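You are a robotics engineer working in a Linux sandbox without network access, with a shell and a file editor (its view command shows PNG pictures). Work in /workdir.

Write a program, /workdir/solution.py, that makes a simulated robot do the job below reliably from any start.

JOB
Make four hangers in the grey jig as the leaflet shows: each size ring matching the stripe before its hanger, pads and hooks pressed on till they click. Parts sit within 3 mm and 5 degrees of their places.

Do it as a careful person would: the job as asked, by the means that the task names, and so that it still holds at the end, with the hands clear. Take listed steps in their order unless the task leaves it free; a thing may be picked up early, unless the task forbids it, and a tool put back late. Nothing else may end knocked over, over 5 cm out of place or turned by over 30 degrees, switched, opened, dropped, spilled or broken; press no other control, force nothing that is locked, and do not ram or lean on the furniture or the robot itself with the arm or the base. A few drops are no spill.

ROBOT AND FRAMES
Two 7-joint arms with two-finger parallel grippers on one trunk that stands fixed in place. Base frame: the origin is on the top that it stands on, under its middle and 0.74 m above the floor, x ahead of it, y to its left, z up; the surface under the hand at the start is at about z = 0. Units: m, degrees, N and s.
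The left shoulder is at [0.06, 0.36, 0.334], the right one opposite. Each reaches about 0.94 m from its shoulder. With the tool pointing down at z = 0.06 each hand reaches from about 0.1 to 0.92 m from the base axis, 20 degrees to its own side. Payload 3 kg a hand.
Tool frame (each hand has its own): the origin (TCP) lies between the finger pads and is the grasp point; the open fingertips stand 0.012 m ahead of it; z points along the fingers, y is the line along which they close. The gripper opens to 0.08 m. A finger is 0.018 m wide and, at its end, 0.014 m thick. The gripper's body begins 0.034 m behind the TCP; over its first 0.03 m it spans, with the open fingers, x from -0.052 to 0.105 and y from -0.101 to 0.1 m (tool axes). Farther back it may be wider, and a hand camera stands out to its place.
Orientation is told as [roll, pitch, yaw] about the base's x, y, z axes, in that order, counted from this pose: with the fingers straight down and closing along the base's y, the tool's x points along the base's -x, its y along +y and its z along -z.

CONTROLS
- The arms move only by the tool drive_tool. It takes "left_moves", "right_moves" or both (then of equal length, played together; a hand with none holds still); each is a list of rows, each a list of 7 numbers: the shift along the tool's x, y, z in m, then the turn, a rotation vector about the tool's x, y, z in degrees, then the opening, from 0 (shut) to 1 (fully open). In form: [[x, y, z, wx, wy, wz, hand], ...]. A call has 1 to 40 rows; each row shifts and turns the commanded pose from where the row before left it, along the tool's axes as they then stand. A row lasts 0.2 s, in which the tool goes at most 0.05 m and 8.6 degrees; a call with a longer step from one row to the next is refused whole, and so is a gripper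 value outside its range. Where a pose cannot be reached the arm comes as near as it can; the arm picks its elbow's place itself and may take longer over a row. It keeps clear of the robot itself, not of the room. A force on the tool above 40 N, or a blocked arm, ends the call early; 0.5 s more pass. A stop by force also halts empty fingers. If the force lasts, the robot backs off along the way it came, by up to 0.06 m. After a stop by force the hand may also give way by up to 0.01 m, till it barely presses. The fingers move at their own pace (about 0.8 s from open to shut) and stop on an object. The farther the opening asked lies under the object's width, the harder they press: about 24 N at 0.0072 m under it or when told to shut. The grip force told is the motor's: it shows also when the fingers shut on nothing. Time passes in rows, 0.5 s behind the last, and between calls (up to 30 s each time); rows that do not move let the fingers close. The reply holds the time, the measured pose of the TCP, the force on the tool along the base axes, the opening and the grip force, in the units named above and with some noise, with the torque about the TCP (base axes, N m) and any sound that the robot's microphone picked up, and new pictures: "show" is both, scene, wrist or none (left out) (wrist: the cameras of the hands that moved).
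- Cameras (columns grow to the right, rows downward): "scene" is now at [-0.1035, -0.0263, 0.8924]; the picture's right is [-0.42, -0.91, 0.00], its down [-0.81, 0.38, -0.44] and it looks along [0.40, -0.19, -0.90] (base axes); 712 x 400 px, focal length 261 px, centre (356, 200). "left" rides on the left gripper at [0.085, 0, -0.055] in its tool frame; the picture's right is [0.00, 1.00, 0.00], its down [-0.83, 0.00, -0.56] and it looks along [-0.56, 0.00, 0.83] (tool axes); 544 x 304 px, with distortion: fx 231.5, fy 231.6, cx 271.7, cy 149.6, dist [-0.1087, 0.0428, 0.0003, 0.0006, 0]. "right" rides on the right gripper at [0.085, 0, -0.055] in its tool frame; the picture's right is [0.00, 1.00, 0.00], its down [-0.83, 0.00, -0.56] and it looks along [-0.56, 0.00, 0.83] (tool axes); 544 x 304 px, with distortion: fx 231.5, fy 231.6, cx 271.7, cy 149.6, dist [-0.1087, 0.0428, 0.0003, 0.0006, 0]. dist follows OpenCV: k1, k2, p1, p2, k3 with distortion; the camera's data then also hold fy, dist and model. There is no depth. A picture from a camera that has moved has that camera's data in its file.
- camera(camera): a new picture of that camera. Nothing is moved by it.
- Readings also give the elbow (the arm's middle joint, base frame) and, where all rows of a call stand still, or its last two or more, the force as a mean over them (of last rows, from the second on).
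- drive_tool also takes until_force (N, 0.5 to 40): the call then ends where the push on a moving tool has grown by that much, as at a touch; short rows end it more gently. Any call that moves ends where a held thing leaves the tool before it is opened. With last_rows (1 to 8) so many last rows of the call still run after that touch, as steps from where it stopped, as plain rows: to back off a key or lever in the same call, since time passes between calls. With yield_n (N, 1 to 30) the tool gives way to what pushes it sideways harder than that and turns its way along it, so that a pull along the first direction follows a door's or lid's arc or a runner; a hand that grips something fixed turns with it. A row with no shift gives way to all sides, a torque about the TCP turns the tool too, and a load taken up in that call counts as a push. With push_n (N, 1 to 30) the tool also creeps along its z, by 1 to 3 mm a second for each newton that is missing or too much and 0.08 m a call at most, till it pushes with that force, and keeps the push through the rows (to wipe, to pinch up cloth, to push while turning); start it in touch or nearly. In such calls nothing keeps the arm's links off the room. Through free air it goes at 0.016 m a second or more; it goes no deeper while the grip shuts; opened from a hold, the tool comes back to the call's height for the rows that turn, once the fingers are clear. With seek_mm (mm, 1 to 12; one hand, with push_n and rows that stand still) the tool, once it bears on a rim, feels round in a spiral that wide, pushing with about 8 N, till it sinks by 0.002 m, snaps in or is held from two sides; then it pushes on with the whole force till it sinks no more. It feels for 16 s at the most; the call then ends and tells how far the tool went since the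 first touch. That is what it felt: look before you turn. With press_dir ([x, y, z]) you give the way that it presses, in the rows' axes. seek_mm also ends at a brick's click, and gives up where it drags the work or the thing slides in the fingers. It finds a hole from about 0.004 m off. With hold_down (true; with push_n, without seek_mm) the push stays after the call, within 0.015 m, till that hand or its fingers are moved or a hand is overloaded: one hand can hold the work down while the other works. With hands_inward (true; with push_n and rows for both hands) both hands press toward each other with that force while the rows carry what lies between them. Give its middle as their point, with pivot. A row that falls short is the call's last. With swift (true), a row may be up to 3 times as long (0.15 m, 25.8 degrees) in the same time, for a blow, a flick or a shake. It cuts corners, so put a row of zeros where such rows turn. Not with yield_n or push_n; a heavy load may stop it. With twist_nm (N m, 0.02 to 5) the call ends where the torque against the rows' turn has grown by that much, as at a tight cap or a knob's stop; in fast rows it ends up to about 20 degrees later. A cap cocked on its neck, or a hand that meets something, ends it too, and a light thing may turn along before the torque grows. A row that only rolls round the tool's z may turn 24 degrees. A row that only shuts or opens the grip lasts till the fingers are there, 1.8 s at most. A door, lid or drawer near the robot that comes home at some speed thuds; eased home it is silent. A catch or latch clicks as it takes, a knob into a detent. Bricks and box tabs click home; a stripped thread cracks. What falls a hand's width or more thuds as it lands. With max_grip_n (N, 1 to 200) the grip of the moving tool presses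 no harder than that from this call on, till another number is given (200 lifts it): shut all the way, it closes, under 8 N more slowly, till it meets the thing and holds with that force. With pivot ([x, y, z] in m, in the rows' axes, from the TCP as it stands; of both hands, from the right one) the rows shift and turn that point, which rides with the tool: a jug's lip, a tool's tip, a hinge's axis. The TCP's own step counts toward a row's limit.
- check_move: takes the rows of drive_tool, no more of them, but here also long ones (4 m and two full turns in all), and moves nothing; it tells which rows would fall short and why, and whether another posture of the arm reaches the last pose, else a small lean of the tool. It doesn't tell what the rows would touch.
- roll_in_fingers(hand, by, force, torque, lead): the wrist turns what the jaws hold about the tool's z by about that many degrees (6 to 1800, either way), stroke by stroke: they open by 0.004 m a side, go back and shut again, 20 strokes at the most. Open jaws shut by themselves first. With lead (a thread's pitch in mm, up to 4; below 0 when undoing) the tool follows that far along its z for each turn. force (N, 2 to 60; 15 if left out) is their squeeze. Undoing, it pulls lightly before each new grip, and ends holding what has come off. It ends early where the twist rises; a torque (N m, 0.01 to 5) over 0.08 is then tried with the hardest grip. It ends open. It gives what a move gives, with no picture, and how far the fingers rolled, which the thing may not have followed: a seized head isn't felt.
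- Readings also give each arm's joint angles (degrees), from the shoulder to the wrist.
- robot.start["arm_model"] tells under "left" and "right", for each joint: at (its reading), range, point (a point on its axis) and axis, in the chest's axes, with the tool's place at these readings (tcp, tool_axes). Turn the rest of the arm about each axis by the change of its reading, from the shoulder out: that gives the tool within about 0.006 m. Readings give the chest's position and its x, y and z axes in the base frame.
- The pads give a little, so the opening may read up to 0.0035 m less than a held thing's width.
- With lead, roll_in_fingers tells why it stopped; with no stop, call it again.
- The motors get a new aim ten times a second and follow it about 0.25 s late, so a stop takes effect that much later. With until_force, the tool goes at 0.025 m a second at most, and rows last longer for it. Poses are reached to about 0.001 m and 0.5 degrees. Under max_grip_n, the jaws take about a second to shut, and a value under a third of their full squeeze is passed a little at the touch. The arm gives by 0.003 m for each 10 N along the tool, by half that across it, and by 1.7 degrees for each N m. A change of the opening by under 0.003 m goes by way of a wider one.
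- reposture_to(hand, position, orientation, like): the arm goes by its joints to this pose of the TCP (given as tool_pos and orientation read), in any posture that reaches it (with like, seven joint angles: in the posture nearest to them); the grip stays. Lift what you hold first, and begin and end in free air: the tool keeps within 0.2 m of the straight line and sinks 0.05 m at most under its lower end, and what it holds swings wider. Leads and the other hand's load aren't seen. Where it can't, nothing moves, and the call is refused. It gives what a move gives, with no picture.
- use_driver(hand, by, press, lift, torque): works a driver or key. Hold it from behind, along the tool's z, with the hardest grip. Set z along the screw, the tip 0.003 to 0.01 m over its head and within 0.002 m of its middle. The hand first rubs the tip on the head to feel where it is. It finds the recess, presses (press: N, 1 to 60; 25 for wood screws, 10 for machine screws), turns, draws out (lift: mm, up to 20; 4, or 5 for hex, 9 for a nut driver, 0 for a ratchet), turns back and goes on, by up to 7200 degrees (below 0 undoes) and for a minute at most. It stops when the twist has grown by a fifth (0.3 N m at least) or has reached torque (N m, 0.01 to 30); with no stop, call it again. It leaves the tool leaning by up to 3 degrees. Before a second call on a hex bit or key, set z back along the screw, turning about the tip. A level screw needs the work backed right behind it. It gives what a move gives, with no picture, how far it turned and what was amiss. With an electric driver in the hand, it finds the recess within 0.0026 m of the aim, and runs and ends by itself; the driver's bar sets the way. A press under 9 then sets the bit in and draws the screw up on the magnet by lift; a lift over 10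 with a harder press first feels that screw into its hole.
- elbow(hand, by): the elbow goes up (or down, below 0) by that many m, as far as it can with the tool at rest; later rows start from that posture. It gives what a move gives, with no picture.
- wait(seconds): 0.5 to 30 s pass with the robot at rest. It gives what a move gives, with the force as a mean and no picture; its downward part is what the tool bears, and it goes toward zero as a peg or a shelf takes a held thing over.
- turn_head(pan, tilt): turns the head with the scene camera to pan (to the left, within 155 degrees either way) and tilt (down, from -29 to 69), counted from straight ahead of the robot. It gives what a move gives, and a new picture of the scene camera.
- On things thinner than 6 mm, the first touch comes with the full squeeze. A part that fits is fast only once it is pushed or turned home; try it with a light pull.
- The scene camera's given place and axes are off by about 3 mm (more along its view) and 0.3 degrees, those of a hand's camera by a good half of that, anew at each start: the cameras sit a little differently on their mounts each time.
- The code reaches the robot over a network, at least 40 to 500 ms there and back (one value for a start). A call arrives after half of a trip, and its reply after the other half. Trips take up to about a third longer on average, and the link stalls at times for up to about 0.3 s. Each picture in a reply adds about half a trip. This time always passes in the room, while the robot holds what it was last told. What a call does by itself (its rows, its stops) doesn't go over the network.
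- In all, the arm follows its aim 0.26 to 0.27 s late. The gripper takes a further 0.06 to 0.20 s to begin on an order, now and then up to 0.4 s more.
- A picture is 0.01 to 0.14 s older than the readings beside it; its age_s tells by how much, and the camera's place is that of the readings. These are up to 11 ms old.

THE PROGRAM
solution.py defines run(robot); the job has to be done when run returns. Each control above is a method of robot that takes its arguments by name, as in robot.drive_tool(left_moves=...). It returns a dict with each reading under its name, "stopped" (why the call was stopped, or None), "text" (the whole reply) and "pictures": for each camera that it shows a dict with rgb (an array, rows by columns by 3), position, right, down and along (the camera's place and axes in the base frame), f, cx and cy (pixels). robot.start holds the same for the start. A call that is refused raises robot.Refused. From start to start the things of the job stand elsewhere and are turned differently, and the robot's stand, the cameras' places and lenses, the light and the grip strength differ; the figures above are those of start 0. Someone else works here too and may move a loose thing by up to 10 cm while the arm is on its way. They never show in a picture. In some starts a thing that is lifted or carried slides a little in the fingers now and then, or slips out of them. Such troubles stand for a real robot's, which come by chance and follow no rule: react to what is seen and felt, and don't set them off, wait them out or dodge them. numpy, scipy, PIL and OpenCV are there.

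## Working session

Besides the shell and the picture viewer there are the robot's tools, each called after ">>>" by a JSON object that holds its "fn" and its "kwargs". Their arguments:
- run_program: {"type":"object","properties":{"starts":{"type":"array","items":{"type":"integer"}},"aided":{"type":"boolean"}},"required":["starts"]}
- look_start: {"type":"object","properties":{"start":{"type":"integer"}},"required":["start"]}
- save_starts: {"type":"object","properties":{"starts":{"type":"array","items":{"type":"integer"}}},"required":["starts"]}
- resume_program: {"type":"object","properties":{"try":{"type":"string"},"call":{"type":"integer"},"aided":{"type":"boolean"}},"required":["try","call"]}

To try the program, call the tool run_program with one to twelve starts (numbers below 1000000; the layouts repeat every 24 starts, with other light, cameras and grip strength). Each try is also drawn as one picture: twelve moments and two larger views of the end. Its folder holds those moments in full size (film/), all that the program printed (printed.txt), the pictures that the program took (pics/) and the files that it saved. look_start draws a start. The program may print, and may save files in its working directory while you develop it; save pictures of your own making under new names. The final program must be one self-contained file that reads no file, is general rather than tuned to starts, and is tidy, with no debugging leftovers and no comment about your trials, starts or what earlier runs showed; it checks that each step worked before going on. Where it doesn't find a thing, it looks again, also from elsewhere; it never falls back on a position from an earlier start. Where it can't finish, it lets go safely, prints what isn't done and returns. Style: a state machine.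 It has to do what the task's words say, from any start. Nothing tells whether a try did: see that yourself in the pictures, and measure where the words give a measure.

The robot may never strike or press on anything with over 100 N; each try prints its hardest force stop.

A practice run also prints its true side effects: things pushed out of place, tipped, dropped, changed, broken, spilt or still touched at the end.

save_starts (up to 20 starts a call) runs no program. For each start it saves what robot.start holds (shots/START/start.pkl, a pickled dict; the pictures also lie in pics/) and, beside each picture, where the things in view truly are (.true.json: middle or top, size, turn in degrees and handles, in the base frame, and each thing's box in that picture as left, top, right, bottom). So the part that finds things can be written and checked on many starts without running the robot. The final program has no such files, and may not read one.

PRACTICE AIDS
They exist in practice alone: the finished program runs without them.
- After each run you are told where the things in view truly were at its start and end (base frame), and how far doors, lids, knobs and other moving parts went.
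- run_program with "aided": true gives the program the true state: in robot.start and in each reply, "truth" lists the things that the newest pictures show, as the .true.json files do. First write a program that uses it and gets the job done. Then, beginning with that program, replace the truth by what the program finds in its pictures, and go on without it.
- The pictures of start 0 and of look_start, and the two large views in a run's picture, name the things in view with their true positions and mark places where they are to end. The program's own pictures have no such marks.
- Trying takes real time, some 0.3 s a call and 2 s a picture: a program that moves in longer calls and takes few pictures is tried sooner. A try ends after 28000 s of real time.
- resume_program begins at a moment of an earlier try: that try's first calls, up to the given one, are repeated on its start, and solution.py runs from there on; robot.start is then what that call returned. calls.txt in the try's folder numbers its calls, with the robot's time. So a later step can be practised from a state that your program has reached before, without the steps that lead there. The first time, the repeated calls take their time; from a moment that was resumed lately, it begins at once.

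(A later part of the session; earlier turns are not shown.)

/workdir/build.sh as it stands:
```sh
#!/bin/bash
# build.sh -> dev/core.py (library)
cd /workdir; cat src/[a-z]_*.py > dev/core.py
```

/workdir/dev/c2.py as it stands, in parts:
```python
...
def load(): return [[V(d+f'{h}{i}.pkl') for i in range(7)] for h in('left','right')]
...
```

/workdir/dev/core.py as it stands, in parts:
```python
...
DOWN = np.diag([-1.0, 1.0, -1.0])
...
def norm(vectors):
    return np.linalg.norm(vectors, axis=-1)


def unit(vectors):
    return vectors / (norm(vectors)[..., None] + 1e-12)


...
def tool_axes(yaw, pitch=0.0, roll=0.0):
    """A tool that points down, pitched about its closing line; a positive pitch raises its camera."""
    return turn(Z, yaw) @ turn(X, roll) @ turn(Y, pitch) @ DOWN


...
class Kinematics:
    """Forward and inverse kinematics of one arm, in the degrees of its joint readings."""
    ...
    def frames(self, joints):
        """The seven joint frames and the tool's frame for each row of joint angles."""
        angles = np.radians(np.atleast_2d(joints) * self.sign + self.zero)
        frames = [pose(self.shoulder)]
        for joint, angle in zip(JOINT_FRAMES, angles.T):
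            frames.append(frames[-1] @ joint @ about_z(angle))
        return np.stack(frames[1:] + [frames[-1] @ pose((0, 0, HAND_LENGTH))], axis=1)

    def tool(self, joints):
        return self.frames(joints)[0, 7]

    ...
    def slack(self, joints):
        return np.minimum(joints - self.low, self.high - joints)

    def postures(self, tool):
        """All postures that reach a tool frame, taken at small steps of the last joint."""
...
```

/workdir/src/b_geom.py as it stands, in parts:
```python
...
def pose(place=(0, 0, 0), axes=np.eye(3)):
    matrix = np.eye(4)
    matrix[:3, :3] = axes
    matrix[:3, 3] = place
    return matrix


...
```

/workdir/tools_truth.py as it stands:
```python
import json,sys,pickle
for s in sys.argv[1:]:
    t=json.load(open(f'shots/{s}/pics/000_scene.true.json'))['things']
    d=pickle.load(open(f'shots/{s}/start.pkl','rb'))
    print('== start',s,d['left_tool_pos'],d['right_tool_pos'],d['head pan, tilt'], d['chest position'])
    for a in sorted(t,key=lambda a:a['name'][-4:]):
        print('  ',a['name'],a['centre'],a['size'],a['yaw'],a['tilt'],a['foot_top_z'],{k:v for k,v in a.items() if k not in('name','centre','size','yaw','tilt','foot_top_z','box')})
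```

```bash
cd /workdir && cat src/c_shapes.py src/d_kin.py && cat dev/k1.py && cat dev/lib1.py && cat dev/m.py && cat mont.py && ls dev runs
```

```text
# ------------------------------------------------------------------------- the kit, the station and the hand (mm)

def mirrored(outlines):
    return [[(side * x, z) for x, z in outline] for outline in outlines for side in (-1, 1)]


BODY_OUTLINES = [[(0, 34), (30, 30), (30, 55.2), (14, 62), (0, 62)],
                 [(30, 30), (60, 15), (60, 41.3), (40, 51), (30, 55.2)],
                 [(60, 15), (78.5, 8), (78.5, 28), (76.5, 33), (60, 41.3)],
                 [(78.5, 8), (100, 0), (121.5, 0), (121.5, 28), (78.5, 28)],
                 [(121.5, 0), (128, 0), (130, 4), (130, 20), (126, 30), (122, 32), (121.5, 28)]]
HOOK_WIRE = [(0, 21), (0, 28.3), (14.1, 42), (16.9, 49.8), (16, 57.5), (11.6, 64.1), (5, 67.8), (-2.7, 68.3),
             (-9.7, 65.5), (-14.8, 60), (-17, 52.5), (-16, 45.3)]
PAD_TOP = np.vstack([box((-20, 20), (-10.3, 10.3), (10, 16)), box((-19.4, 19.4), (-9.7, 9.7), (17.4,)),
                     box((-18, 18), (-8.3, 8.3), (18,))])
RING_RIM = lathe([(11, 0), (11, 12), (4.6, 0), (4.6, 12)], 24).reshape(4, 24, 3)

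SHAPES = {
    "body": Shape([slab(outline, 6) for outline in mirrored(BODY_OUTLINES)]
                  + [lathe([(4, 61), (4, 84.5), (3, 86)], 12)], 4),
    "pad": Shape([PAD_TOP] + [box((-20, 20), (6.3 * side, 10.3 * side), (0, 10)) for side in (-1, 1)], 2.5),
    "ring": Shape([RING_RIM[:, np.arange(k, k + 3) % 24].reshape(-1, 3) for k in range(0, 24, 2)], 2.5),
    "hook": Shape([lathe([(7.8, 0), (7.8, 17), (4, 22)], 16)]
                  + [rod((a[0], 0, a[1]), (b[0], 0, b[1]), 2.6) for a, b in zip(HOOK_WIRE, HOOK_WIRE[1:])], 2.5),
}

# Places on a body. A hook in its place lies in the body's plane, its tip to the left as on the leaflet.
PAD_SEATS = [pose((x, 0, 0.018)) for x in (-0.1, 0.1)]
RING_SEAT = pose((0, 0, 0.062))
HOOK_SEAT = pose((0, 0, 0.074))
ACROSS = turn(Z, -90)

# The jig's frame lies on the table under its middle; x runs from each stripe to its slot.
SLOT_X = (np.arange(4) - 1.5) * 0.056
STRIPE_X = SLOT_X - 0.015
STRIPE_SIZE = np.array([0.014, 0.1])
STRIPE_Z = 0.013
JIG_SLOTS = [pose((x, 0, 0.012), ACROSS) for x in SLOT_X]
JIG_BLOCKS = [(-104, -90.5), (-77.5, -34.5), (-21.5, 21.5), (34.5, 77.5), (90.5, 104)]
JIG = Shape([box((-108, 108), (-140, 140), (0, 12))]
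            + [box(xs, (95 * side, 131 * side), (12, 22)) for xs in JIG_BLOCKS for side in (-1, 1)]
            + [box((-104, 104), (131 * side, 139 * side), (12, 22)) for side in (-1, 1)], 8)

BOARD_TOP = 0.008
RACK_SLOTS = [pose((x, 0, BOARD_TOP), ACROSS) for x in (-0.043, 0.001, 0.045, 0.089)]
RACK = Shape([box((-125, 125), (-140, 140), (0, 8))]
             + [box((-63, 109), (95 * side, 138 * side), (8, 16)) for side in (-1, 1)], 8)
BOARD = Shape([box((-110, 110), (-140, 140), (0, 8))]
              + [lathe([(3.8, 8), (3.8, 20)], 8) + (0.068, y, 0) for y in (-0.102, -0.034, 0.034, 0.102)], 8)

# The table top and what stands along its back (leaflet, clothes boxes, wall), in the jig's frame.
TABLE_SPAN = np.array([(-0.384, -0.6), (0.166, 0.6)])
TABLE = Shape([box((-900, 400), (-1300, 1300), (-200, 0))], 500)
LEAFLET = Shape([slab([(162, 0), (311, 262), (370, 262), (370, 0)], 228)], 10)
BOXES = Shape([box((166, 366), (236 * side, 602 * side), (0, 62)) for side in (-1, 1)], 8)
CLOTHES = Shape([slab([(178, 62), (225, 125), (360, 125), (360, 62)], 172) + (0, 0.42 * side, 0)
                 for side in (-1, 1)], 12)
WALLS = Shape([box((366, 600), (-1300, 1300), (0, 1500))]
              + [box((-900, 600), (800 * side, 1300 * side), (0, 1500)) for side in (-1, 1)], 500)

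# The robot's fixed parts: the head's post in the base frame, and an arm's column under its shoulder.
POST = Shape([lathe([(52, 0), (52, 72)], 12), box((-110, 100), (-26, 26), (68, 116)),
              rod((-20, 0, 100), (-150, 0, 950), 32)], 8)
COLUMN = Shape([np.vstack([lathe([(74, 0), (74, 25), (60, 140)], 12), box((-155, -30), (-90, 90), (0, 25))]),
                lathe([(58, 140), (58, 333)], 12)], 10)

PALM = [np.vstack([box((-15, 15), (-98, 98), (-34,)), box((-22, 22), (-104, 104), (-48, -125))]),
        box((-31, 31), (-50, 50), (-105, -50)),
        box((-53, -31), (-20, 20), (-84, -48)),
        slab([(75, -64), (95, -51), (109, -71), (89, -85)], 14),
        slab([(30, -100), (30, -89), (82, -70), (85, -80)], 8),
        lathe([(46, -180), (46, -105)], 10)]


@lru_cache(maxsize=None)
def hand_shape(opening_mm, with_palm=True):
    half = opening_mm / 2
    fingers = []
    for side in (-1, 1):
        fingers.append(box((-9, 9), (side * half, side * (half + 14)), (-6, 12)))
        fingers.append(np.vstack([box((-9, 9), (side * (half + 8), side * (half + 14)), (-6,)),
                                  box((-11, 11), (side * (half + 8), side * (half + 27)), (-22, -34))]))
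    return Shape(fingers + (PALM if with_palm else []), 6)


def hand_at(frame, opening, with_palm=True):
    return Thing("hand", hand_shape(round(opening / MM), with_palm), frame)


# The hand camera's place and axes (right, down, along) in the tool's frame.
CAMERA_MOUNT = pose((0.085, 0, -0.055), np.column_stack([Y, turn(Y, -34.2) @ -X, turn(Y, -34.2) @ Z]))


# ------------------------------------------------------------------------------------------------ arm kinematics

UPPER_ARM, ELBOW_OFFSET, FOREARM, WRIST_OFFSET, HAND_LENGTH = 0.316, 0.0825, 0.384, 0.088, 0.207
JOINT_FRAMES = [pose(), pose(axes=turn(X, -90)), pose((0, -UPPER_ARM, 0), turn(X, 90)),
                pose((ELBOW_OFFSET, 0, 0), turn(X, 90)), pose((-ELBOW_OFFSET, FOREARM, 0), turn(X, -90)),
                pose(axes=turn(X, 90)), pose((WRIST_OFFSET, 0, 0), turn(X, 90))]

# Balls that cover the links: joint frame (7 is the tool's), x, y, z, radius.
BALLS = np.array(
    [(0, 0, -0.07, 0, 0.06), (1, 0, 0, 0.07, 0.06), (1, 0, 0, 0, 0.06), (1, 0, -0.07, 0.04, 0.058),
     (1, 0, -0.14, 0, 0.06), (2, 0, 0, -0.1, 0.06), (2, 0.03, 0.04, -0.04, 0.055), (3, 0, 0, -0.055, 0.056),
     (3, 0, 0, 0.055, 0.056), (3, -0.06, 0.06, 0.02, 0.058),
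     (4, 0, 0, -0.26, 0.058), (4, 0, 0.02, -0.2, 0.055), (4, 0, 0.075, -0.14, 0.036), (4, 0, 0.085, -0.08, 0.038),
     (4, 0, 0.075, 0, 0.055), (5, 0, 0, 0, 0.055), (5, 0.088, 0.03, 0, 0.054), (5, 0.088, -0.03, 0, 0.05),
     (7, 0, 0, -0.13, 0.048), (7, 0, 0.07, -0.13, 0.03), (7, 0, -0.07, -0.13, 0.03), (7, 0.092, 0, -0.068, 0.023),
     (7, -0.038, 0, -0.066, 0.026)]
    + [(7, 0, y, z, 0.03) for y in np.linspace(-0.082, 0.082, 6) for z in (-0.057, -0.098)])
UPPER_BALLS, FOREARM_BALLS, WRIST_BALLS, HAND_BALLS = slice(0, 6), slice(10, 14), slice(13, 21), slice(19, None)
LINK_BALLS, OUTER_BALLS = slice(4, 21), slice(13, None)


def about_z(angles):
    frames = np.tile(np.eye(4), (len(angles), 1, 1))
    frames[:, 0, 0] = frames[:, 1, 1] = np.cos(angles)
    frames[:, 1, 0] = np.sin(angles)
    frames[:, 0, 1] = -np.sin(angles)
    return frames


def ball_gap(a, b):
    """The least gap between two sets of balls (..., n, 4)."""
    apart = norm(a[..., :, None, :3] - b[..., None, :, :3]) - a[..., :, None, 3] - b[..., None, :, 3]
    return apart.min((-1, -2))


class Kinematics:
    """Forward and inverse kinematics of one arm, in the degrees of its joint readings."""

    def __init__(self, side, start):
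        model = start["arm_model"][side]
        mirror = -1 if side == "left" else 1
        self.shoulder = np.add(model["point"][0], start["chest position"])
        self.low, self.high = np.array(model["range"], float).T
        self.sign = np.array([mirror, 1, mirror, -1, -mirror, -1, mirror])
        self.zero = np.array([0, 0, 0, 0, 0, 180, 180])

    def frames(self, joints):
        """The seven joint frames and the tool's frame for each row of joint angles."""
        angles = np.radians(np.atleast_2d(joints) * self.sign + self.zero)
        frames = [pose(self.shoulder)]
        for joint, angle in zip(JOINT_FRAMES, angles.T):
            frames.append(frames[-1] @ joint @ about_z(angle))
        return np.stack(frames[1:] + [frames[-1] @ pose((0, 0, HAND_LENGTH))], axis=1)

    def tool(self, joints):
        return self.frames(joints)[0, 7]

    def balls(self, joints, table=BALLS):
        frames = self.frames(joints)[:, table[:, 0].astype(int)]
        centres = np.einsum("nkij,kj->nki", frames[..., :3, :3], table[:, 1:4]) + frames[..., :3, 3]
        return np.concatenate([centres, np.broadcast_to(table[:, 4:], centres.shape[:2] + (1,))], axis=2)

    def slack(self, joints):
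        return np.minimum(joints - self.low, self.high - joints)

    def postures(self, tool):
        """All postures that reach a tool frame, taken at small steps of the last joint."""
        last = np.radians(np.arange(self.low[6], self.high[6], 2.0) * self.sign[6] + self.zero[6])
        wrist = tool @ pose((0, 0, -HAND_LENGTH)) @ about_z(-last) @ inverse(JOINT_FRAMES[6])
        back = np.einsum("nji,nj->ni", wrist[:, :3, :3], self.shoulder - wrist[:, :3, 3])
        upper, fore = np.hypot(UPPER_ARM, ELBOW_OFFSET), np.hypot(FOREARM, ELBOW_OFFSET)
        found = []
        with np.errstate(invalid="ignore", divide="ignore"):
            inner = np.arccos((upper ** 2 + fore ** 2 - norm(back) ** 2) / (2 * upper * fore))
            q4 = inner - np.pi - np.arctan(ELBOW_OFFSET / UPPER_ARM) - np.arctan(ELBOW_OFFSET / FOREARM)
            side = ELBOW_OFFSET * (1 - np.cos(q4)) - UPPER_ARM * np.sin(q4)
            along = ELBOW_OFFSET * np.sin(q4) - UPPER_ARM * np.cos(q4) - FOREARM
            twist = np.arcsin(back[:, 2] / side)
            for q5 in (twist, np.pi - twist):
                q6 = np.arctan2(along, side * np.cos(q5)) - np.arctan2(back[:, 1], back[:, 0])
                lower = (JOINT_FRAMES[3] @ about_z(q4) @ JOINT_FRAMES[4] @ about_z(q5) @ JOINT_FRAMES[5] @ about_z(q6))
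                axes = wrist[:, :3, :3] @ lower[:, :3, :3].transpose(0, 2, 1)
                for way in (1, -1):
                    q1 = np.arctan2(way * axes[:, 1, 2], way * axes[:, 0, 2])
                    q3 = np.arctan2(way * axes[:, 2, 1], -way * axes[:, 2, 0])
                    found.append(np.column_stack([q1, way * np.arccos(axes[:, 2, 2]), q3, q4, q5, q6, last]))
        joints = (np.degrees(np.vstack(found)) - self.zero) * self.sign
        joints = joints[np.isfinite(joints).all(1)]
        joints = (joints - self.low) % 360 + self.low
        return joints[self.slack(joints).min(1) > 0]

    def follow(self, joints, goal, step=0.015):
        """The postures through which the least joint motion leads along the straight line to a tool frame."""
        start = self.tool(joints)
        shift, rotation = goal[:3, 3] - start[:3, 3], spin_of(goal[:3, :3] @ start[:3, :3].T)
        count = int(max(norm(shift) / step, norm(rotation) / 0.08)) + 1
        path = []
        for part in list(np.arange(1, count + 1) / count) + [1.0]:
            frames = self.frames(joints)[0]
            axes, here = frames[:7, :3, 2], frames[7]
            jacobian = np.hstack([np.cross(axes, here[:3, 3] - frames[:7, :3, 3]), axes]).T
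            error = np.concatenate([start[:3, 3] + part * shift - here[:3, 3],
                                    spin_of(spin(part * rotation) @ start[:3, :3] @ here[:3, :3].T)])
            joints = joints + np.degrees(jacobian.T @ np.linalg.solve(jacobian @ jacobian.T + 1e-5 * np.eye(6), error))
            path.append(joints)
        reached = norm(self.tool(joints)[:3, 3] - goal[:3, 3]) < 0.001
        return np.array(path) if reached else None


import time; t=time.time()
from core import *
print(time.time()-t)
import pickle
np.set_printoptions(precision=4,suppress=True,linewidth=160)
st=pickle.load(open('../shots/5/start.pkl','rb'))
for h in('left','right'):
    K=Kinematics(h,st)
    for i in range(7):
        d=pickle.load(open(f'../runs/005_start5/{h}{i}.pkl','rb')); r=d['read']; q=np.array(r[h+'_joint angles'])
        T=pose(r[h+'_tool_pos'],Rotation.from_euler('xyz',r[h+'_orientation'],degrees=True).as_matrix()@DOWN)
        F=K.tool(q); t=time.time(); P=K.postures(F); dt=time.time()-t
        C=pose(d['position'],np.column_stack([d['right'],d['down'],d['along']]))@inverse(CAMERA_MOUNT)
        print((F-T)[:3,3]*1000,np.degrees(spin_of(F[:3,:3]@T[:3,:3].T)),len(P),abs(P-q).max(1).min().round(1) if len(P) else 0,round(dt,4),'cam',(C-T)[:3,3]*1000,np.degrees(spin_of(T[:3,:3].T@C[:3,:3])))
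for k,s in SHAPES.items(): print(k,len(s.edge),len(s.points),len(s.planes))
print(len(hand_shape(30).points))
import numpy as np, pickle
from scipy.spatial.transform import Rotation as Rot
R0=np.diag([-1.,1,-1])
def ori(r=0,p=0,y=0): return Rot.from_euler('xyz',[r,p,y],degrees=True).as_matrix()@R0
def yp(y=0,p=0,r=0): return ori(r,p,y)
CAM=np.array([0.085,0,-0.055]); ALONG=np.array([-0.562,0,0.827])
class Bot:
    def __init__(s,robot):
        s.r=robot; s.last=robot.start
        if 'left_width' not in s.last: s.last=robot.wait(seconds=.5)
        s.open={h:min(1,s.last[h+'_width']/.08) if s.last[h+'_gripper_force']<3 else 0 for h in('left','right')}; s.n=0
        s.cmd={h:s.pose(h) for h in s.open}
    def pose(s,h):
        return np.array(s.last[h+'_tool_pos']),ori(*s.last[h+'_orientation'])
    def rows(s,h,p1,R1,step=0.045,turn=8):
        p,R=s.cmd[h]
        rv=Rot.from_matrix(R.T@R1).as_rotvec()
        n=int(max(1,np.ceil(np.linalg.norm(p1-p)/step),np.ceil(np.degrees(np.linalg.norm(rv))/turn)))
        out=[];Rk=R
        for k in range(n):
            out.append([*map(float,Rk.T@(p1-p)/n),*map(float,np.degrees(rv)/n),s.open[h]])
            Rk=Rk@Rot.from_rotvec(rv/n).as_matrix()
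        s.cmd[h]=(p1,R1)
        return out
    def drive(s,h,rows,tag='',**k):
        for i in range(0,len(rows),40):
            s.last=s.r.drive_tool(**{h+'_moves':rows[i:i+40]},**k)
        L=s.last
        ex={k:v for k,v in L.items() if not k.startswith(('left_','right_','chest','head','time','text','stopped','pictures','truth','stops')) and 'allow' not in k}
        if L['stopped'] or 'push_n' in k or np.linalg.norm(s.pose(h)[0]-s.cmd[h][0])>.004 and np.linalg.norm(L[h+'_wrist_force'])<3: s.cmd[h]=s.pose(h)
        if tag or ex or L['stopped']: print(tag,h[0],L['time_s'],L[h+'_tool_pos'],L[h+'_orientation'],'F',L[h+'_wrist_force'],'M',L[h+'_moment'],'w',L[h+'_width'],L[h+'_gripper_force'],(L['stopped'] or '').split(';')[0][17:],ex or '')
        return L
    def go(s,h,p,R=None,step=0.045,turn=8,**k):
        if R is None: R=s.cmd[h][1]
        return s.drive(h,s.rows(h,np.array(p,float),R,step,turn),**k)
    def by(s,h,d,**k): return s.go(h,s.cmd[h][0]+d,**k)
    def fine(s,h,p,R,n=3,tag=''):
        p=np.array(p,float); s.go(h,p,R)
        for i in range(n):
            pm,Rm=s.pose(h); e=p-pm; er=Rot.from_matrix(R@Rm.T).as_rotvec()
            if np.linalg.norm(e[:2])<.0004 and np.linalg.norm(er)<.004: break
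            s.go(h,s.cmd[h][0]+.6*e,Rot.from_rotvec(.6*er).as_matrix()@s.cmd[h][1])
        print(tag,'fine',i,np.round((s.pose(h)[0]-p)*1000,1),s.last[h+'_orientation'])
    def grip(s,h,w,**k):
        s.open[h]=w/0.08
        return s.drive(h,[[0,0,0,0,0,0,s.open[h]]],**k)
    def still(s,h,n,**k): return s.drive(h,[[0,0,0,0,0,0,s.open[h]]]*n,**k)
    def snap(s,h,name=None):
        r=s.r.camera(camera=h); s.n+=1
        d=dict(r['pictures'][h]); d['truth']=r.get('truth'); d['read']={k:v for k,v in s.last.items() if k not in('pictures','truth')}
        pickle.dump(d,open(f'{name or s.n}.pkl','wb'))
        return r
    def truth(s,h,kind,name=None):
        t=[a for a in s.snap(h,name)['truth'] if kind in a['name']]
        p=s.pose(h)[0]
        if t:
            a=min(t,key=lambda a:np.linalg.norm(a['centre']-p)); print('   TRUE',a['name'],a['centre'],a['yaw'],a['tilt']); return a
    def view(s,h,target,dist,R,name=None):
        p=np.array(target)-R@(CAM+dist*ALONG)
        s.go(h,p,R); return s.snap(h,name)
import numpy as np,cv2,pickle
from scipy.spatial.transform import Rotation as Rot
from scipy.ndimage import map_coordinates
from scipy.optimize import least_squares
np.set_printoptions(precision=4,suppress=True,linewidth=160)
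class V:
    def __init__(s,f):
        d=pickle.load(open(f,'rb')); s.d=d; s.rgb=d['rgb']; s.p0=np.array(d['position']); 
        R=np.array([d['right'],d['down'],d['along']]).T; u,_,vt=np.linalg.svd(R); s.R0=u@vt
        s.K=np.array([[d['f'],0,d['cx']],[0,d.get('fy',d['f']),d['cy']],[0,0,1]]); s.dist=np.array(d.get('dist',[0]*5),float); s.fix(np.zeros(6))
    def fix(s,x):
        s.p=s.p0+s.R0@x[:3]; s.R=s.R0@Rot.from_rotvec(x[3:]).as_matrix(); return s
    def proj(s,P):
        c=(np.reshape(P,(-1,3))-s.p)@s.R
        return cv2.projectPoints(c,np.zeros(3),np.zeros(3),s.K,s.dist)[0][:,0]
    def ray(s,uv):
        n=cv2.undistortPointsIter(np.array(uv,float).reshape(-1,1,2),s.K,s.dist,None,None,(3,30,1e-9))[:,0]
        return np.c_[n,np.ones(len(n))]@s.R.T
    def onz(s,uv,z):
        r=s.ray(uv); return s.p+r*((z-s.p[2])/r[:,2])[:,None]
    def rect(s,o,a,b,na,nb):
        i,j=np.meshgrid(np.arange(na),np.arange(nb)); P=np.array(o)+i[...,None]*np.array(a)+j[...,None]*np.array(b)
        uv=s.proj(P).reshape(nb,na,2).astype(np.float32)
        return cv2.remap(s.rgb[:,:,::-1].copy(),uv[...,0],uv[...,1],cv2.INTER_CUBIC)
def stripe_pts(g):
    x,y,yaw,z,pitch,L,W=g; P=[];N=[];C=[]
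    for k in range(4):
        for sx in(-1,1):
            for t in np.linspace(-.45,.45,12): P.append([(k-1.5)*pitch+sx*W/2,t*L,0]);N.append([sx,0,0]);C.append(k)
            for t in np.linspace(-.25,.25,5): P.append([(k-1.5)*pitch+t*W,sx*L/2,0]);N.append([0,sx,0]);C.append(k)
    R=Rot.from_rotvec([0,0,yaw]).as_matrix()
    return np.array(P)@R.T+[x,y,z],np.array(N)@R.T,np.array(C)
def meas(v,g,rng):
    P,N,C=stripe_pts(g); uv=v.proj(P); T=v.proj(P+np.cross(N,[0,0,1])*1e-3)-uv; n=np.c_[-T[:,1],T[:,0]]; n/=np.linalg.norm(n,axis=1)[:,None]
    n*=np.sign((n*(v.proj(P+N*1e-3)-uv)).sum(1))[:,None]
    t=np.arange(-rng,rng+.01,.25); S=uv[:,None]+t[None,:,None]*n[:,None]
    im=v.rgb.astype(float)
    prof=np.stack([map_coordinates(im[...,c],[S[...,1],S[...,0]],order=1) for c in range(3)],-1)
    w=np.array([[.5,.5,-1],[1,-.5,-.5],[-.5,1,-.5],[-.5,-.5,1]])[C]; f=(prof*w[:,None]).sum(-1)
    hi=f[:,:3].mean(1);lo=f[:,-3:].mean(1); a=np.clip((f-lo[:,None])/(hi-lo+1e-9)[:,None],0,1); off=a.sum(1)*.25-rng-.125
    ok=(hi-lo>20)&(uv[:,0]>6)&(uv[:,0]<538)&(uv[:,1]>6)&(uv[:,1]<298)&~((uv[:,1]>208)&(abs(uv[:,0]-272)>75))
    return ok,uv+off[:,None]*n,n
def calib(groups,g0,free=(0,1,2,3,4,5,6),verbose=True):
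    g0=np.array(g0,float); free=list(free); x=np.r_[g0[free],np.zeros(6*len(groups))]; nf=len(free)
    def un(x):
        g=g0.copy(); g[free]=x[:nf]
        for i,G in enumerate(groups):
            for v in G: v.fix(x[nf+6*i:nf+6+6*i])
        return g
    for rng in(5,5,4,4,3,3,3):
        g=un(x); M=[(v,*meas(v,g,rng)) for G in groups for v in G]
        def res(x,split=False):
            P=stripe_pts(un(x))[0]; r=[((v.proj(P)-q)*n).sum(1)[ok] for v,ok,q,n in M]
            return r if split else np.concatenate(r+[x[nf:]*np.tile([100]*3+[60]*3,len(groups))])
        x=least_squares(res,x,loss='soft_l1',f_scale=.3,x_scale=1e-3).x
    if verbose: print(un(x),x[nf:].reshape(-1,6)*1000,[(len(r),round(float(np.median(abs(r))),2)) for r in res(x,True)],sep='\n')
    return un(x),x[nf:].reshape(-1,6)
def grid(im,o1,o2,s1,s2,step=0.01):
    for ax,(o,s) in enumerate(((o1,s1),(o2,s2))):
        n=im.shape[1-ax]; a,b=sorted([o,o+s*n])
        for v in np.arange(np.ceil(a/step),b/step)*step:
            k=int(round((v-o)/s))
            if not 0<=k<n: continue
            if ax==0: im[::4,k]=(0,255,255); cv2.putText(im,f'{v*1000:.0f}',(k+1,10),0,.35,(0,0,255))
            else: im[k,::4]=(0,255,255); cv2.putText(im,f'{v*1000:.0f}',(0,k-1),0,.35,(0,0,255))
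    return im
import sys,pickle,cv2,numpy as np
# mont.py out scale cols [-r] files...
out,sc,cols=sys.argv[1],float(sys.argv[2]),int(sys.argv[3]); fs=sys.argv[4:]
rot=fs[0]=='-r'
if rot: fs=fs[1:]
ims=[]
for f in fs:
    im=pickle.load(open(f,'rb'))['rgb'][:,:,::-1] if f.endswith('pkl') else cv2.imread(f)
    if rot: im=im[::-1,::-1]
    im=cv2.resize(im,None,fx=sc,fy=sc,interpolation=cv2.INTER_CUBIC if sc>1 else cv2.INTER_AREA)
    if ims and im.shape!=ims[0].shape: im=cv2.resize(im,ims[0].shape[1::-1])
    cv2.putText(im,f.split('/')[-1][:-4],(3,14),0,.5,(0,255,255),1); ims.append(im)
while len(ims)%cols: ims.append(ims[0]*0)
cv2.imwrite(out,np.vstack([np.hstack(ims[i:i+cols]) for i in range(0,len(ims),cols)]))
dev:
c1.py
c2.py
c3.py
c4.py
c5.py
c6.py
core.py
e1.py
e2.py
e3.py
e4.py
k1.py
lib0.py
lib1.py
m.py

runs:
002_start1
004_start0
005_start5
006_start5
007_start5
```

```bash
cd /workdir && sed -i 's/np.array(\[mirror, 1, mirror, -1, -mirror, -1, mirror\])/np.array([mirror, 1, mirror, -1, mirror, -1, mirror])/' src/d_kin.py && python - <<'E'
s=open('src/d_kin.py').read()
s=s.replace("""            joints = joints + np.degrees(jacobian.T @ np.linalg.solve(jacobian @ jacobian.T + 1e-5 * np.eye(6), error))
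""","""            change = jacobian.T @ np.linalg.solve(jacobian @ jacobian.T + 1e-5 * np.eye(6), error)
            joints = joints + np.degrees(change) * self.sign
""")
open('src/d_kin.py','w').write(s)
s=open('src/c_shapes.py').read()
s=s.replace("pose((0.085, 0, -0.055)","pose((0.0851, 0, -0.0556)")
open('src/c_shapes.py','w').write(s)
E
./build.sh; cd dev; python k1.py; python - <<'E'
import pickle
st=pickle.load(open('/workdir/shots/5/start.pkl','rb'))
for k,v in st.items():
    if k not in('pictures',): print(k,':',v)
print({k:v for k,v in st['pictures']['left'].items() if k!='rgb'})
E
```

```text
0.4879746437072754
[ 0.1017 -0.0694  0.3156] [-0.084  -0.0209  0.0246] 103 3.4 0.0008 cam [-0.2394 -0.6187  0.4675] [ 0.0459 -0.1347  0.0276]
[0.671  0.4111 0.5461] [0.0405 0.0356 0.1181] 102 4.1 0.0006 cam [ 0.3329 -0.2561  0.2743] [-0.0755  0.0503  0.1499]
[0.3366 0.1927 0.4929] [-0.0856 -0.0773  0.079 ] 66 1.9 0.0005 cam [0.2648 0.2352 0.1084] [0.067  0.0596 0.2963]
[ 0.4095 -0.0761  0.0407] [-0.0292 -0.0733 -0.0271] 234 3.4 0.0006 cam [ 0.6576 -0.6578  0.266 ] [-0.0712 -0.165  -0.1062]
[0.426  0.2679 0.5072] [-0.0077  0.0267  0.0502] 98 1.4 0.0006 cam [-0.0936 -0.1613  0.4252] [ 0.0155  0.0188 -0.1002]
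[ 0.1179 -0.4481  0.1218] [-0.0577 -0.0168 -0.0101] 92 1.3 0.0006 cam [-0.6078 -0.4542  0.063 ] [ 0.0294 -0.1785  0.1136]
[-0.4309 -0.5984 -0.0889] [-0.0807  0.0759 -0.0697] 88 0.3 0.0005 cam [ 0.2444 -0.1414 -0.287 ] [-0.0729  0.0368  0.2275]
[-0.0002  0.0156  0.0334] [ 0.0016 -0.0524 -0.0396] 80 2.1 0.0005 cam [-0.7547 -0.0851 -0.072 ] [-0.0531 -0.069   0.0666]
[ 0.6927 -0.3018 -0.4543] [-0.0517  0.0498 -0.1333] 89 3.9 0.0006 cam [-0.5    -0.0783 -0.2094] [-0.0199  0.1014  0.0679]
[ 0.2925 -0.0215  0.1856] [ 0.0086 -0.004  -0.0276] 89 3.6 0.0005 cam [-0.0761 -0.0109 -0.1659] [-0.0188  0.0094  0.0963]
[ 0.4077 -0.6052 -0.2994] [-0.0996  0.0224 -0.0267] 76 2.1 0.0005 cam [-0.9379  0.1383  0.0754] [ 0.0048 -0.0643 -0.0472]
[-0.4185  0.5059 -0.2878] [ 0.0021  0.0397 -0.0289] 54 3.9 0.0005 cam [-0.7013  0.0168 -0.6223] [-0.0436 -0.0834 -0.0305]
[0.4722 0.0882 0.6419] [ 0.1097 -0.0137 -0.0591] 77 19.2 0.0005 cam [-0.4638  0.1358  0.0223] [ 0.0466 -0.1343  0.2066]
[-0.2979  0.3003  0.0188] [0.056  0.0351 0.0285] 70 1.7 0.0005 cam [-0.8518 -0.1368 -0.12  ] [-0.1781 -0.0322  0.2014]
body 790 713 100
pad 346 330 26
ring 516 412 84
hook 636 700 144
909
stopped : None
text : time_s: 0.0
left_tool_pos: [0.5224, 0.1568, 0.3244]
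left_orientation: [0.0, 0.0, 0.0]
left_wrist_force: [-0.8, 0.4, 1.2]
left_moment: [-0.03, -0.01, -0.02]
left_width: 0.08
left_gripper_force: 0.1
left_joint angles: [18.8, -6.7, 4.8, 127.5, 0.7, 59.1, 23.3]
left_elbow: [0.0982, 0.3414, 0.6585]
right_tool_pos: [0.5379, -0.2998, 0.2709]
right_orientation: [0.0, 0.0, 0.1]
right_wrist_force: [1.0, -0.3, 0.7]
right_moment: [0.0, 0.01, -0.02]
right_width: 0.08
right_gripper_force: 0.0
right_joint angles: [4.0, -6.9, 3.2, 136.2, 0.5, 50.7, 6.8]
right_elbow: [0.1034, -0.3515, 0.6599]
chest position: [0.0002, 0.0001, 0.3341]
chest axes: [[1.0, 0.0004, 0.0], [-0.0004, 1.0, 0.0], [0.0, 0.0, 1.0]]
head pan, tilt: [-0.4, 66.6]
time_s : 0.0
left_tool_pos : [0.5224, 0.1568, 0.3244]
left_orientation : [0.0, 0.0, 0.0]
left_wrist_force : [-0.8, 0.4, 1.2]
left_moment : [-0.03, -0.01, -0.02]
left_width : 0.08
left_gripper_force : 0.1
left_joint angles : [18.8, -6.7, 4.8, 127.5, 0.7, 59.1, 23.3]
left_elbow : [0.0982, 0.3414, 0.6585]
right_tool_pos : [0.5379, -0.2998, 0.2709]
right_orientation : [0.0, 0.0, 0.1]
right_wrist_force : [1.0, -0.3, 0.7]
right_moment : [0.0, 0.01, -0.02]
right_width : 0.08
right_gripper_force : 0.0
right_joint angles : [4.0, -6.9, 3.2, 136.2, 0.5, 50.7, 6.8]
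right_elbow : [0.1034, -0.3515, 0.6599]
chest position : [0.0002, 0.0001, 0.3341]
chest axes : [[1.0, 0.0004, 0.0], [-0.0004, 1.0, 0.0], [0.0, 0.0, 1.0]]
head pan, tilt : [-0.4, 66.6]
arm_model : {'left': {'at': [18.79, -6.7, 4.82, 127.54, 0.66, 59.14, 23.26], 'range': [[-164.0, 164.0], [-99.0, 99.0], [-164.0, 164.0], [6.0, 174.0], [-164.0, 164.0], [-33.0, 179.0], [-209.0, 119.0]], 'point': [[0.06, 0.36, 0.0], [0.06, 0.36, 0.0], [0.0251, 0.3719, 0.3139], [0.1001, 0.339, 0.3235], [0.4415, 0.1914, 0.1973], [0.4415, 0.1914, 0.1973], [0.5224, 0.1567, 0.0903]], 'axis': [[0.0, 0.0, -1.0], [0.3221, 0.9467, 0.0], [0.1105, -0.0376, -0.9932], [0.4, 0.9165, 0.0098], [-0.7888, 0.3387, 0.5129], [0.3946, 0.9189, 0.0], [0.0, 0.0, 1.0]], 'slides': [False, False, False, False, False, False, False], 'tcp': [0.5224, 0.1567, -0.0097], 'tool_axes': [[-1.0, -0.0004, 0.0], [-0.0004, 1.0, 0.0], [0.0, 0.0, -1.0]]}, 'right': {'at': [3.98, -6.87, 3.15, 136.21, 0.49, 50.66, 6.77], 'range': [[-164.0, 164.0], [-99.0, 99.0], [-164.0, 164.0], [6.0, 174.0], [-164.0, 164.0], [-33.0, 179.0], [-209.0, 119.0]], 'point': [[0.06, -0.36, 0.0], [0.06, -0.36, 0.0], [0.0223, -0.3626, 0.3138], [0.1036, -0.3524, 0.3236], [0.4503, -0.3104, 0.144], [0.4503, -0.3104, 0.144], [0.5376, -0.3, 0.037]], 'axis': [[0.0, 0.0, 1.0], [-0.0694, 0.9976, 0.0], [-0.1194, -0.0083, 0.9928], [-0.1237, 0.9923, -0.0066], [0.7679, 0.0915, -0.634], [-0.1184, 0.993, 0.0], [-0.0001, 0.0, -1.0]], 'slides': [False, False, False, False, False, False, False], 'tcp': [0.5376, -0.3, -0.063], 'tool_axes': [[-1.0, -0.0005, 0.0001], [-0.0005, 1.0, 0.0], [-0.0001, 0.0, -1.0]]}}
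{'position': array([0.4371, 0.1564, 0.3802]), 'right': array([ 5.e-04,  1.e+00, -1.e-04]), 'down': array([ 8.270e-01, -5.000e-04,  5.622e-01]), 'along': array([ 5.622e-01, -4.000e-04, -8.270e-01]), 'f': 231.5, 'cx': 271.7, 'cy': 149.6, 'fy': 231.6, 'dist': array([-0.1087,  0.0428,  0.0003,  0.0006,  0.    ]), 'model': 'radial', 'age_s': 0.03}
```

View /workdir/start0/pics/000_scene.png

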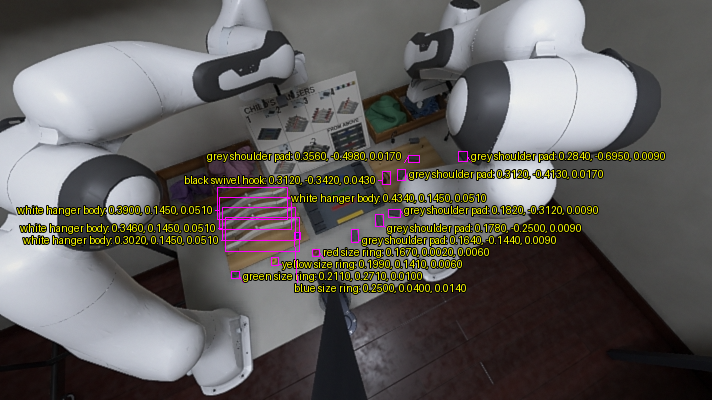

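```bash
cd /workdir && python mont.py v/a.png 1 3 runs/004_start0/{jig0,rack0,ring0,pad0,pad1,pad2,board,hook0,hook1}.pkl && python tools_truth.py 0 1 8 22 | cut -c1-150; ls runs/005_start5/*.pkl
```

```text
== start 0 [0.5579, -0.0759, 0.3238] [0.3993, -0.5402, 0.2699] [-24.9, 63.7] [0.0, 0.0002, 0.3342]
   grey shoulder pad [0.178, -0.25, 0.009] [0.04, 0.021, 0.018] -15.0 0 [0.0, 0.018] {}
   grey shoulder pad [0.284, -0.695, 0.009] [0.04, 0.021, 0.018] 0.0 0 [0.0, 0.018] {}
   grey shoulder pad [0.164, -0.144, 0.009] [0.04, 0.021, 0.018] -17.0 0 [0.0, 0.018] {}
   grey shoulder pad [0.356, -0.498, 0.017] [0.04, 0.021, 0.018] 60.0 0 [0.008, 0.026] {}
   grey shoulder pad [0.182, -0.312, 0.009] [0.04, 0.021, 0.018] 52.0 0 [0.0, 0.018] {}
   grey shoulder pad [0.312, -0.413, 0.017] [0.04, 0.021, 0.018] -44.0 0 [0.008, 0.026] {}
   white hanger body [0.302, 0.145, 0.051] [0.26, 0.012, 0.086] -90.0 0 [0.008, 0.094] {}
   white hanger body [0.346, 0.145, 0.051] [0.26, 0.012, 0.086] -90.0 0 [0.008, 0.094] {}
   white hanger body [0.39, 0.145, 0.051] [0.26, 0.012, 0.086] -90.0 0 [0.008, 0.094] {}
   white hanger body [0.434, 0.145, 0.051] [0.26, 0.012, 0.086] -90.0 0 [0.008, 0.094] {}
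   black swivel hook [0.312, -0.342, 0.043] [0.041, 0.016, 0.07] 19.0 0 [0.008, 0.078] {}
   black swivel hook [0.39, -0.68, 0.035] [0.041, 0.016, 0.07] -46.0 0 [0.0, 0.07] {}
   yellow size ring [0.199, 0.141, 0.006] [0.022, 0.022, 0.012] -90.0 0 [0.0, 0.012] {}
   red size ring [0.167, 0.002, 0.006] [0.022, 0.022, 0.012] 124.0 0 [0.0, 0.012] {}
   green size ring [0.211, 0.271, 0.01] [0.022, 0.022, 0.012] 31.0 27 [-0.002, 0.022] {}
   blue size ring [0.25, 0.04, 0.014] [0.022, 0.022, 0.012] 93.0 0 [0.008, 0.02] {}
== start 1 [0.5522, 0.3823, 0.2739] [0.4823, -0.0515, 0.3072] [18.0, 64.8] [-0.0001, -0.0002, 0.3339]
   grey shoulder pad [0.357, -0.172, 0.017] [0.04, 0.021, 0.018] 29.0 0 [0.008, 0.026] {}
   grey shoulder pad [0.453, -0.253, 0.014] [0.04, 0.021, 0.018] 12.0 14 [0.0, 0.028] {}
   grey shoulder pad [0.316, -0.091, 0.017] [0.04, 0.021, 0.018] -17.0 0 [0.008, 0.026] {}
   grey shoulder pad [0.189, -0.125, 0.009] [0.04, 0.021, 0.018] 71.0 0 [0.0, 0.018] {}
   grey shoulder pad [0.17, -0.047, 0.009] [0.04, 0.021, 0.018] -124.0 0 [0.0, 0.018] {}
   grey shoulder pad [0.455, -0.039, 0.011] [0.04, 0.021, 0.018] -101.0 90 [0.0, 0.021] {}
   grey shoulder pad [0.438, -0.129, 0.017] [0.04, 0.021, 0.018] -40.0 0 [0.008, 0.026] {}
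   white hanger body [0.302, 0.445, 0.051] [0.26, 0.012, 0.086] -90.0 0 [0.008, 0.094] {}
   white hanger body [0.346, 0.445, 0.051] [0.26, 0.012, 0.086] -90.0 0 [0.008, 0.094] {}
   white hanger body [0.39, 0.445, 0.051] [0.26, 0.012, 0.086] -90.0 0 [0.008, 0.094] {}
   white hanger body [0.434, 0.445, 0.051] [0.26, 0.012, 0.086] -90.0 0 [0.008, 0.094] {}
   black swivel hook [0.333, -0.352, 0.035] [0.041, 0.016, 0.07] -165.0 0 [0.0, 0.07] {}
   black swivel hook [0.305, -0.256, 0.043] [0.041, 0.016, 0.07] -112.0 0 [0.008, 0.078] {}
   black swivel hook [0.381, -0.252, 0.043] [0.041, 0.016, 0.07] 85.0 0 [0.008, 0.078] {}
   green size ring [0.152, 0.143, 0.006] [0.022, 0.022, 0.012] 102.0 0 [0.0, 0.012] {}
   blue size ring [0.296, 0.604, 0.006] [0.022, 0.022, 0.012] 8.0 0 [0.0, 0.012] {}
== start 8 [0.5266, 0.068, 0.3169] [0.4262, -0.3048, 0.2733] [-6.5, 64.8] [0.0002, 0.0001, 0.3339]
   grey shoulder pad [0.363, -0.432, 0.017] [0.04, 0.021, 0.018] 16.0 0 [0.008, 0.026] {}
   grey shoulder pad [0.472, -0.526, 0.009] [0.04, 0.021, 0.018] -20.0 0 [0.0, 0.018] {}
   grey shoulder pad [0.276, -0.246, 0.017] [0.04, 0.021, 0.018] -49.0 0 [0.008, 0.026] {}
   grey shoulder pad [0.135, -0.116, 0.009] [0.04, 0.021, 0.018] 66.0 0 [0.0, 0.018] {}
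   grey shoulder pad [0.243, -0.49, 0.017] [0.04, 0.021, 0.018] -112.0 0 [0.008, 0.026] {}
   white hanger body [0.304, 0.244, 0.051] [0.26, 0.012, 0.086] -90.0 0 [0.008, 0.094] {}
   white hanger body [0.348, 0.245, 0.051] [0.26, 0.012, 0.086] -90.0 0 [0.008, 0.094] {}
   white hanger body [0.392, 0.245, 0.051] [0.26, 0.012, 0.086] -90.0 0 [0.008, 0.094] {}
   white hanger body [0.436, 0.245, 0.051] [0.26, 0.012, 0.086] -90.0 0 [0.008, 0.094] {}
   black swivel hook [0.465, -0.373, 0.033] [0.041, 0.016, 0.07] -30.0 49 [-0.007, 0.072] {}
   black swivel hook [0.366, -0.551, 0.016] [0.041, 0.016, 0.07] 160.0 77 [-0.002, 0.034] {}
   black swivel hook [0.471, -0.296, 0.035] [0.041, 0.016, 0.07] -127.0 0 [0.0, 0.07] {}
   yellow size ring [0.253, 0.343, 0.014] [0.022, 0.022, 0.012] 127.0 0 [0.008, 0.02] {}
   red size ring [0.265, 0.423, 0.006] [0.022, 0.022, 0.012] 124.0 0 [0.0, 0.012] {}
   green size ring [0.185, -0.067, 0.006] [0.022, 0.022, 0.012] -59.0 0 [0.0, 0.012] {}
   blue size ring [0.175, 0.059, 0.006] [0.022, 0.022, 0.012] 8.0 0 [0.0, 0.012] {}
== start 22 [0.5876, 0.2068, 0.2802] [0.5882, -0.3076, 0.2665] [-3.1, 64.5] [0.0002, 0.0001, 0.3341]
   grey shoulder pad [0.322, -0.198, 0.017] [0.04, 0.021, 0.018] -72.0 0 [0.008, 0.026] {}
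   grey shoulder pad [0.465, -0.204, 0.009] [0.04, 0.021, 0.018] -149.0 0 [0.0, 0.018] {}
   grey shoulder pad [0.342, -0.482, 0.009] [0.04, 0.021, 0.018] 75.0 0 [0.0, 0.018] {}
   grey shoulder pad [0.348, -0.37, 0.017] [0.04, 0.021, 0.018] 38.0 0 [0.008, 0.026] {}
   grey shoulder pad [0.168, -0.155, 0.009] [0.04, 0.021, 0.018] 21.0 0 [0.0, 0.018] {}
   grey shoulder pad [0.362, -0.298, 0.017] [0.04, 0.021, 0.018] -159.0 0 [0.008, 0.026] {}
   white hanger body [0.302, 0.345, 0.051] [0.26, 0.012, 0.086] -90.0 0 [0.008, 0.094] {}
   white hanger body [0.346, 0.345, 0.051] [0.26, 0.012, 0.086] -90.0 0 [0.008, 0.094] {}
   white hanger body [0.39, 0.345, 0.051] [0.26, 0.012, 0.086] -90.0 0 [0.008, 0.094] {}
   white hanger body [0.434, 0.345, 0.051] [0.26, 0.012, 0.086] -90.0 0 [0.008, 0.094] {}
   black swivel hook [0.484, -0.289, 0.035] [0.041, 0.016, 0.07] 78.0 0 [0.0, 0.07] {}
   black swivel hook [0.181, -0.325, 0.006] [0.041, 0.016, 0.07] -92.0 96 [-0.006, 0.018] {}
   yellow size ring [0.263, 0.514, 0.006] [0.022, 0.022, 0.012] 94.0 0 [0.0, 0.012] {}
   red size ring [0.487, 0.402, 0.01] [0.022, 0.022, 0.012] 84.0 90 [-0.004, 0.025] {}
   green size ring [0.191, 0.263, 0.006] [0.022, 0.022, 0.012] -122.0 0 [0.0, 0.012] {}
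   blue size ring [0.363, 0.544, 0.006] [0.022, 0.022, 0.012] 53.0 0 [0.0, 0.012] {}
runs/005_start5/g0.pkl
runs/005_start5/g1.pkl
runs/005_start5/g2.pkl
runs/005_start5/g3.pkl
runs/005_start5/g4.pkl
runs/005_start5/g5.pkl
runs/005_start5/g6.pkl
runs/005_start5/left0.pkl
runs/005_start5/left1.pkl
runs/005_start5/left2.pkl
runs/005_start5/left3.pkl
runs/005_start5/left4.pkl
runs/005_start5/left5.pkl
runs/005_start5/left6.pkl
runs/005_start5/right0.pkl
runs/005_start5/right1.pkl
runs/005_start5/right2.pkl
runs/005_start5/right3.pkl
runs/005_start5/right4.pkl
runs/005_start5/right5.pkl
runs/005_start5/right6.pkl
runs/005_start5/w0.pkl
runs/005_start5/w20.pkl
runs/005_start5/w40.pkl
```

View /workdir/v/a.png

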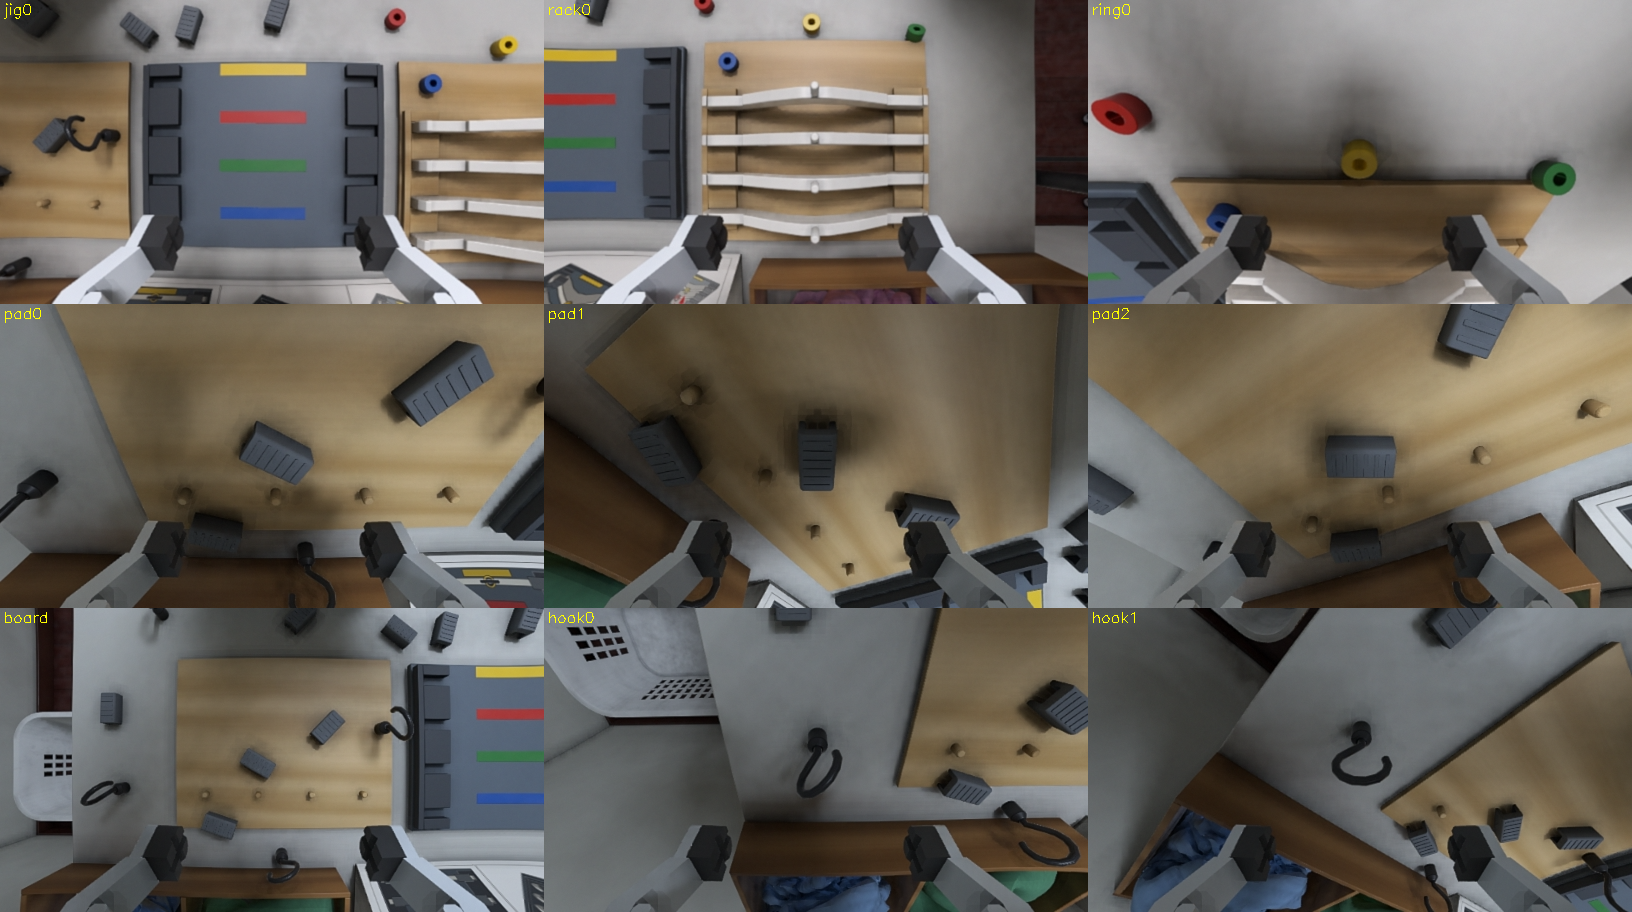

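```bash
cd /workdir && cat > dev/e5.py <<'E'
import time
def run(robot):
    np.set_printoptions(precision=1,suppress=True,linewidth=160)
    st=robot.start; last=st
    K={h:Kinematics(h,st) for h in('left','right')}
    def go(h,q):
        nonlocal last
        T=K[h].tool(np.array(q,float)); q0=np.array(last[h+'_joint angles']); t0=last['time_s']; w=time.time()
        e=Rotation.from_matrix(T[:3,:3]@DOWN).as_euler('xyz',degrees=True)
        path=K[h].frames(np.linspace(q0,q,30))[:,7,:3,3]
        d=unit(path[-1]-path[0]); off=norm(np.cross(path-path[0],d)).max(); sink=min(path[0,2],path[-1,2])-path[:,2].min()
        try: r=robot.reposture_to(hand=h,position=T[:3,3].tolist(),orientation=e.tolist(),like=list(map(float,q)))
        except robot.Refused as x: print('REFUSED',h,np.array(q),round(off,3),round(sink,3),x); return
        last=r
        ex={k:v for k,v in r.items() if not k.startswith(('left_','right_','chest','head','time','text','stopped','pictures','truth'))}
        print(h,np.array(q),'err',np.array(r[h+'_joint angles'])-q,(r[h+'_tool_pos']-T[:3,3])*1000,'dq',abs(q-q0).max().round(),'len',norm(np.diff(path,axis=0)).sum().round(2),'dt',round(r['time_s']-t0,1),'real',round(time.time()-w,1),round(off,3),round(sink,3),r['stopped'],ex)
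    def to(h,p,R):
        P=K[h].postures(pose(p,R))
        if not len(P): print('none'); return
        c=(20/(K[h].slack(P)+2)).sum(1)+abs(P-last[h+'_joint angles']).sum(1)/200-K[h].frames(P)[:,3,2,3]*10
        go(h,P[c.argmin()])
    for h in K: go(h,[0,-35,0,115,0,100,0])
    for pan,tilt in((0,66),(0,10),(70,35),(-70,35),(140,35),(-140,35)):
        robot.turn_head(pan=pan,tilt=tilt)
    last=robot.wait(seconds=.5)
    to('right',(.33,-.3,.25),tool_axes(0,34))
    to('right',(.33,0,.25),tool_axes(90,0))
    to('right',(.33,0.01,.25),tool_axes(90,0))
    to('right',(.33,0,.25),tool_axes(180,0))
    to('right',(.33,0,.25),tool_axes(-30,0))
    to('right',(.15,-.15,.2),tool_axes(90,0))
    to('right',(.3,-.55,.2),tool_axes(0,0))
    to('right',(.2,-.33,.2),tool_axes(180,-30))
    to('right',(.4,.1,.25),tool_axes(90,0))
    to('right',(.25,-.65,.25),tool_axes(-90,0))
    go('right',[0,-35,0,115,0,100,0])
    to('left',(.33,0,.25),tool_axes(-90,0))
    q=np.array(last['left_joint angles']); P=K['left'].postures(K['left'].tool(q)); P=P[np.argsort(abs(abs(P-q).max(1)-40))]
    go('left',P[0])
E
cat dev/core.py dev/e5.py > solution.py
```

```text
(no output)
```

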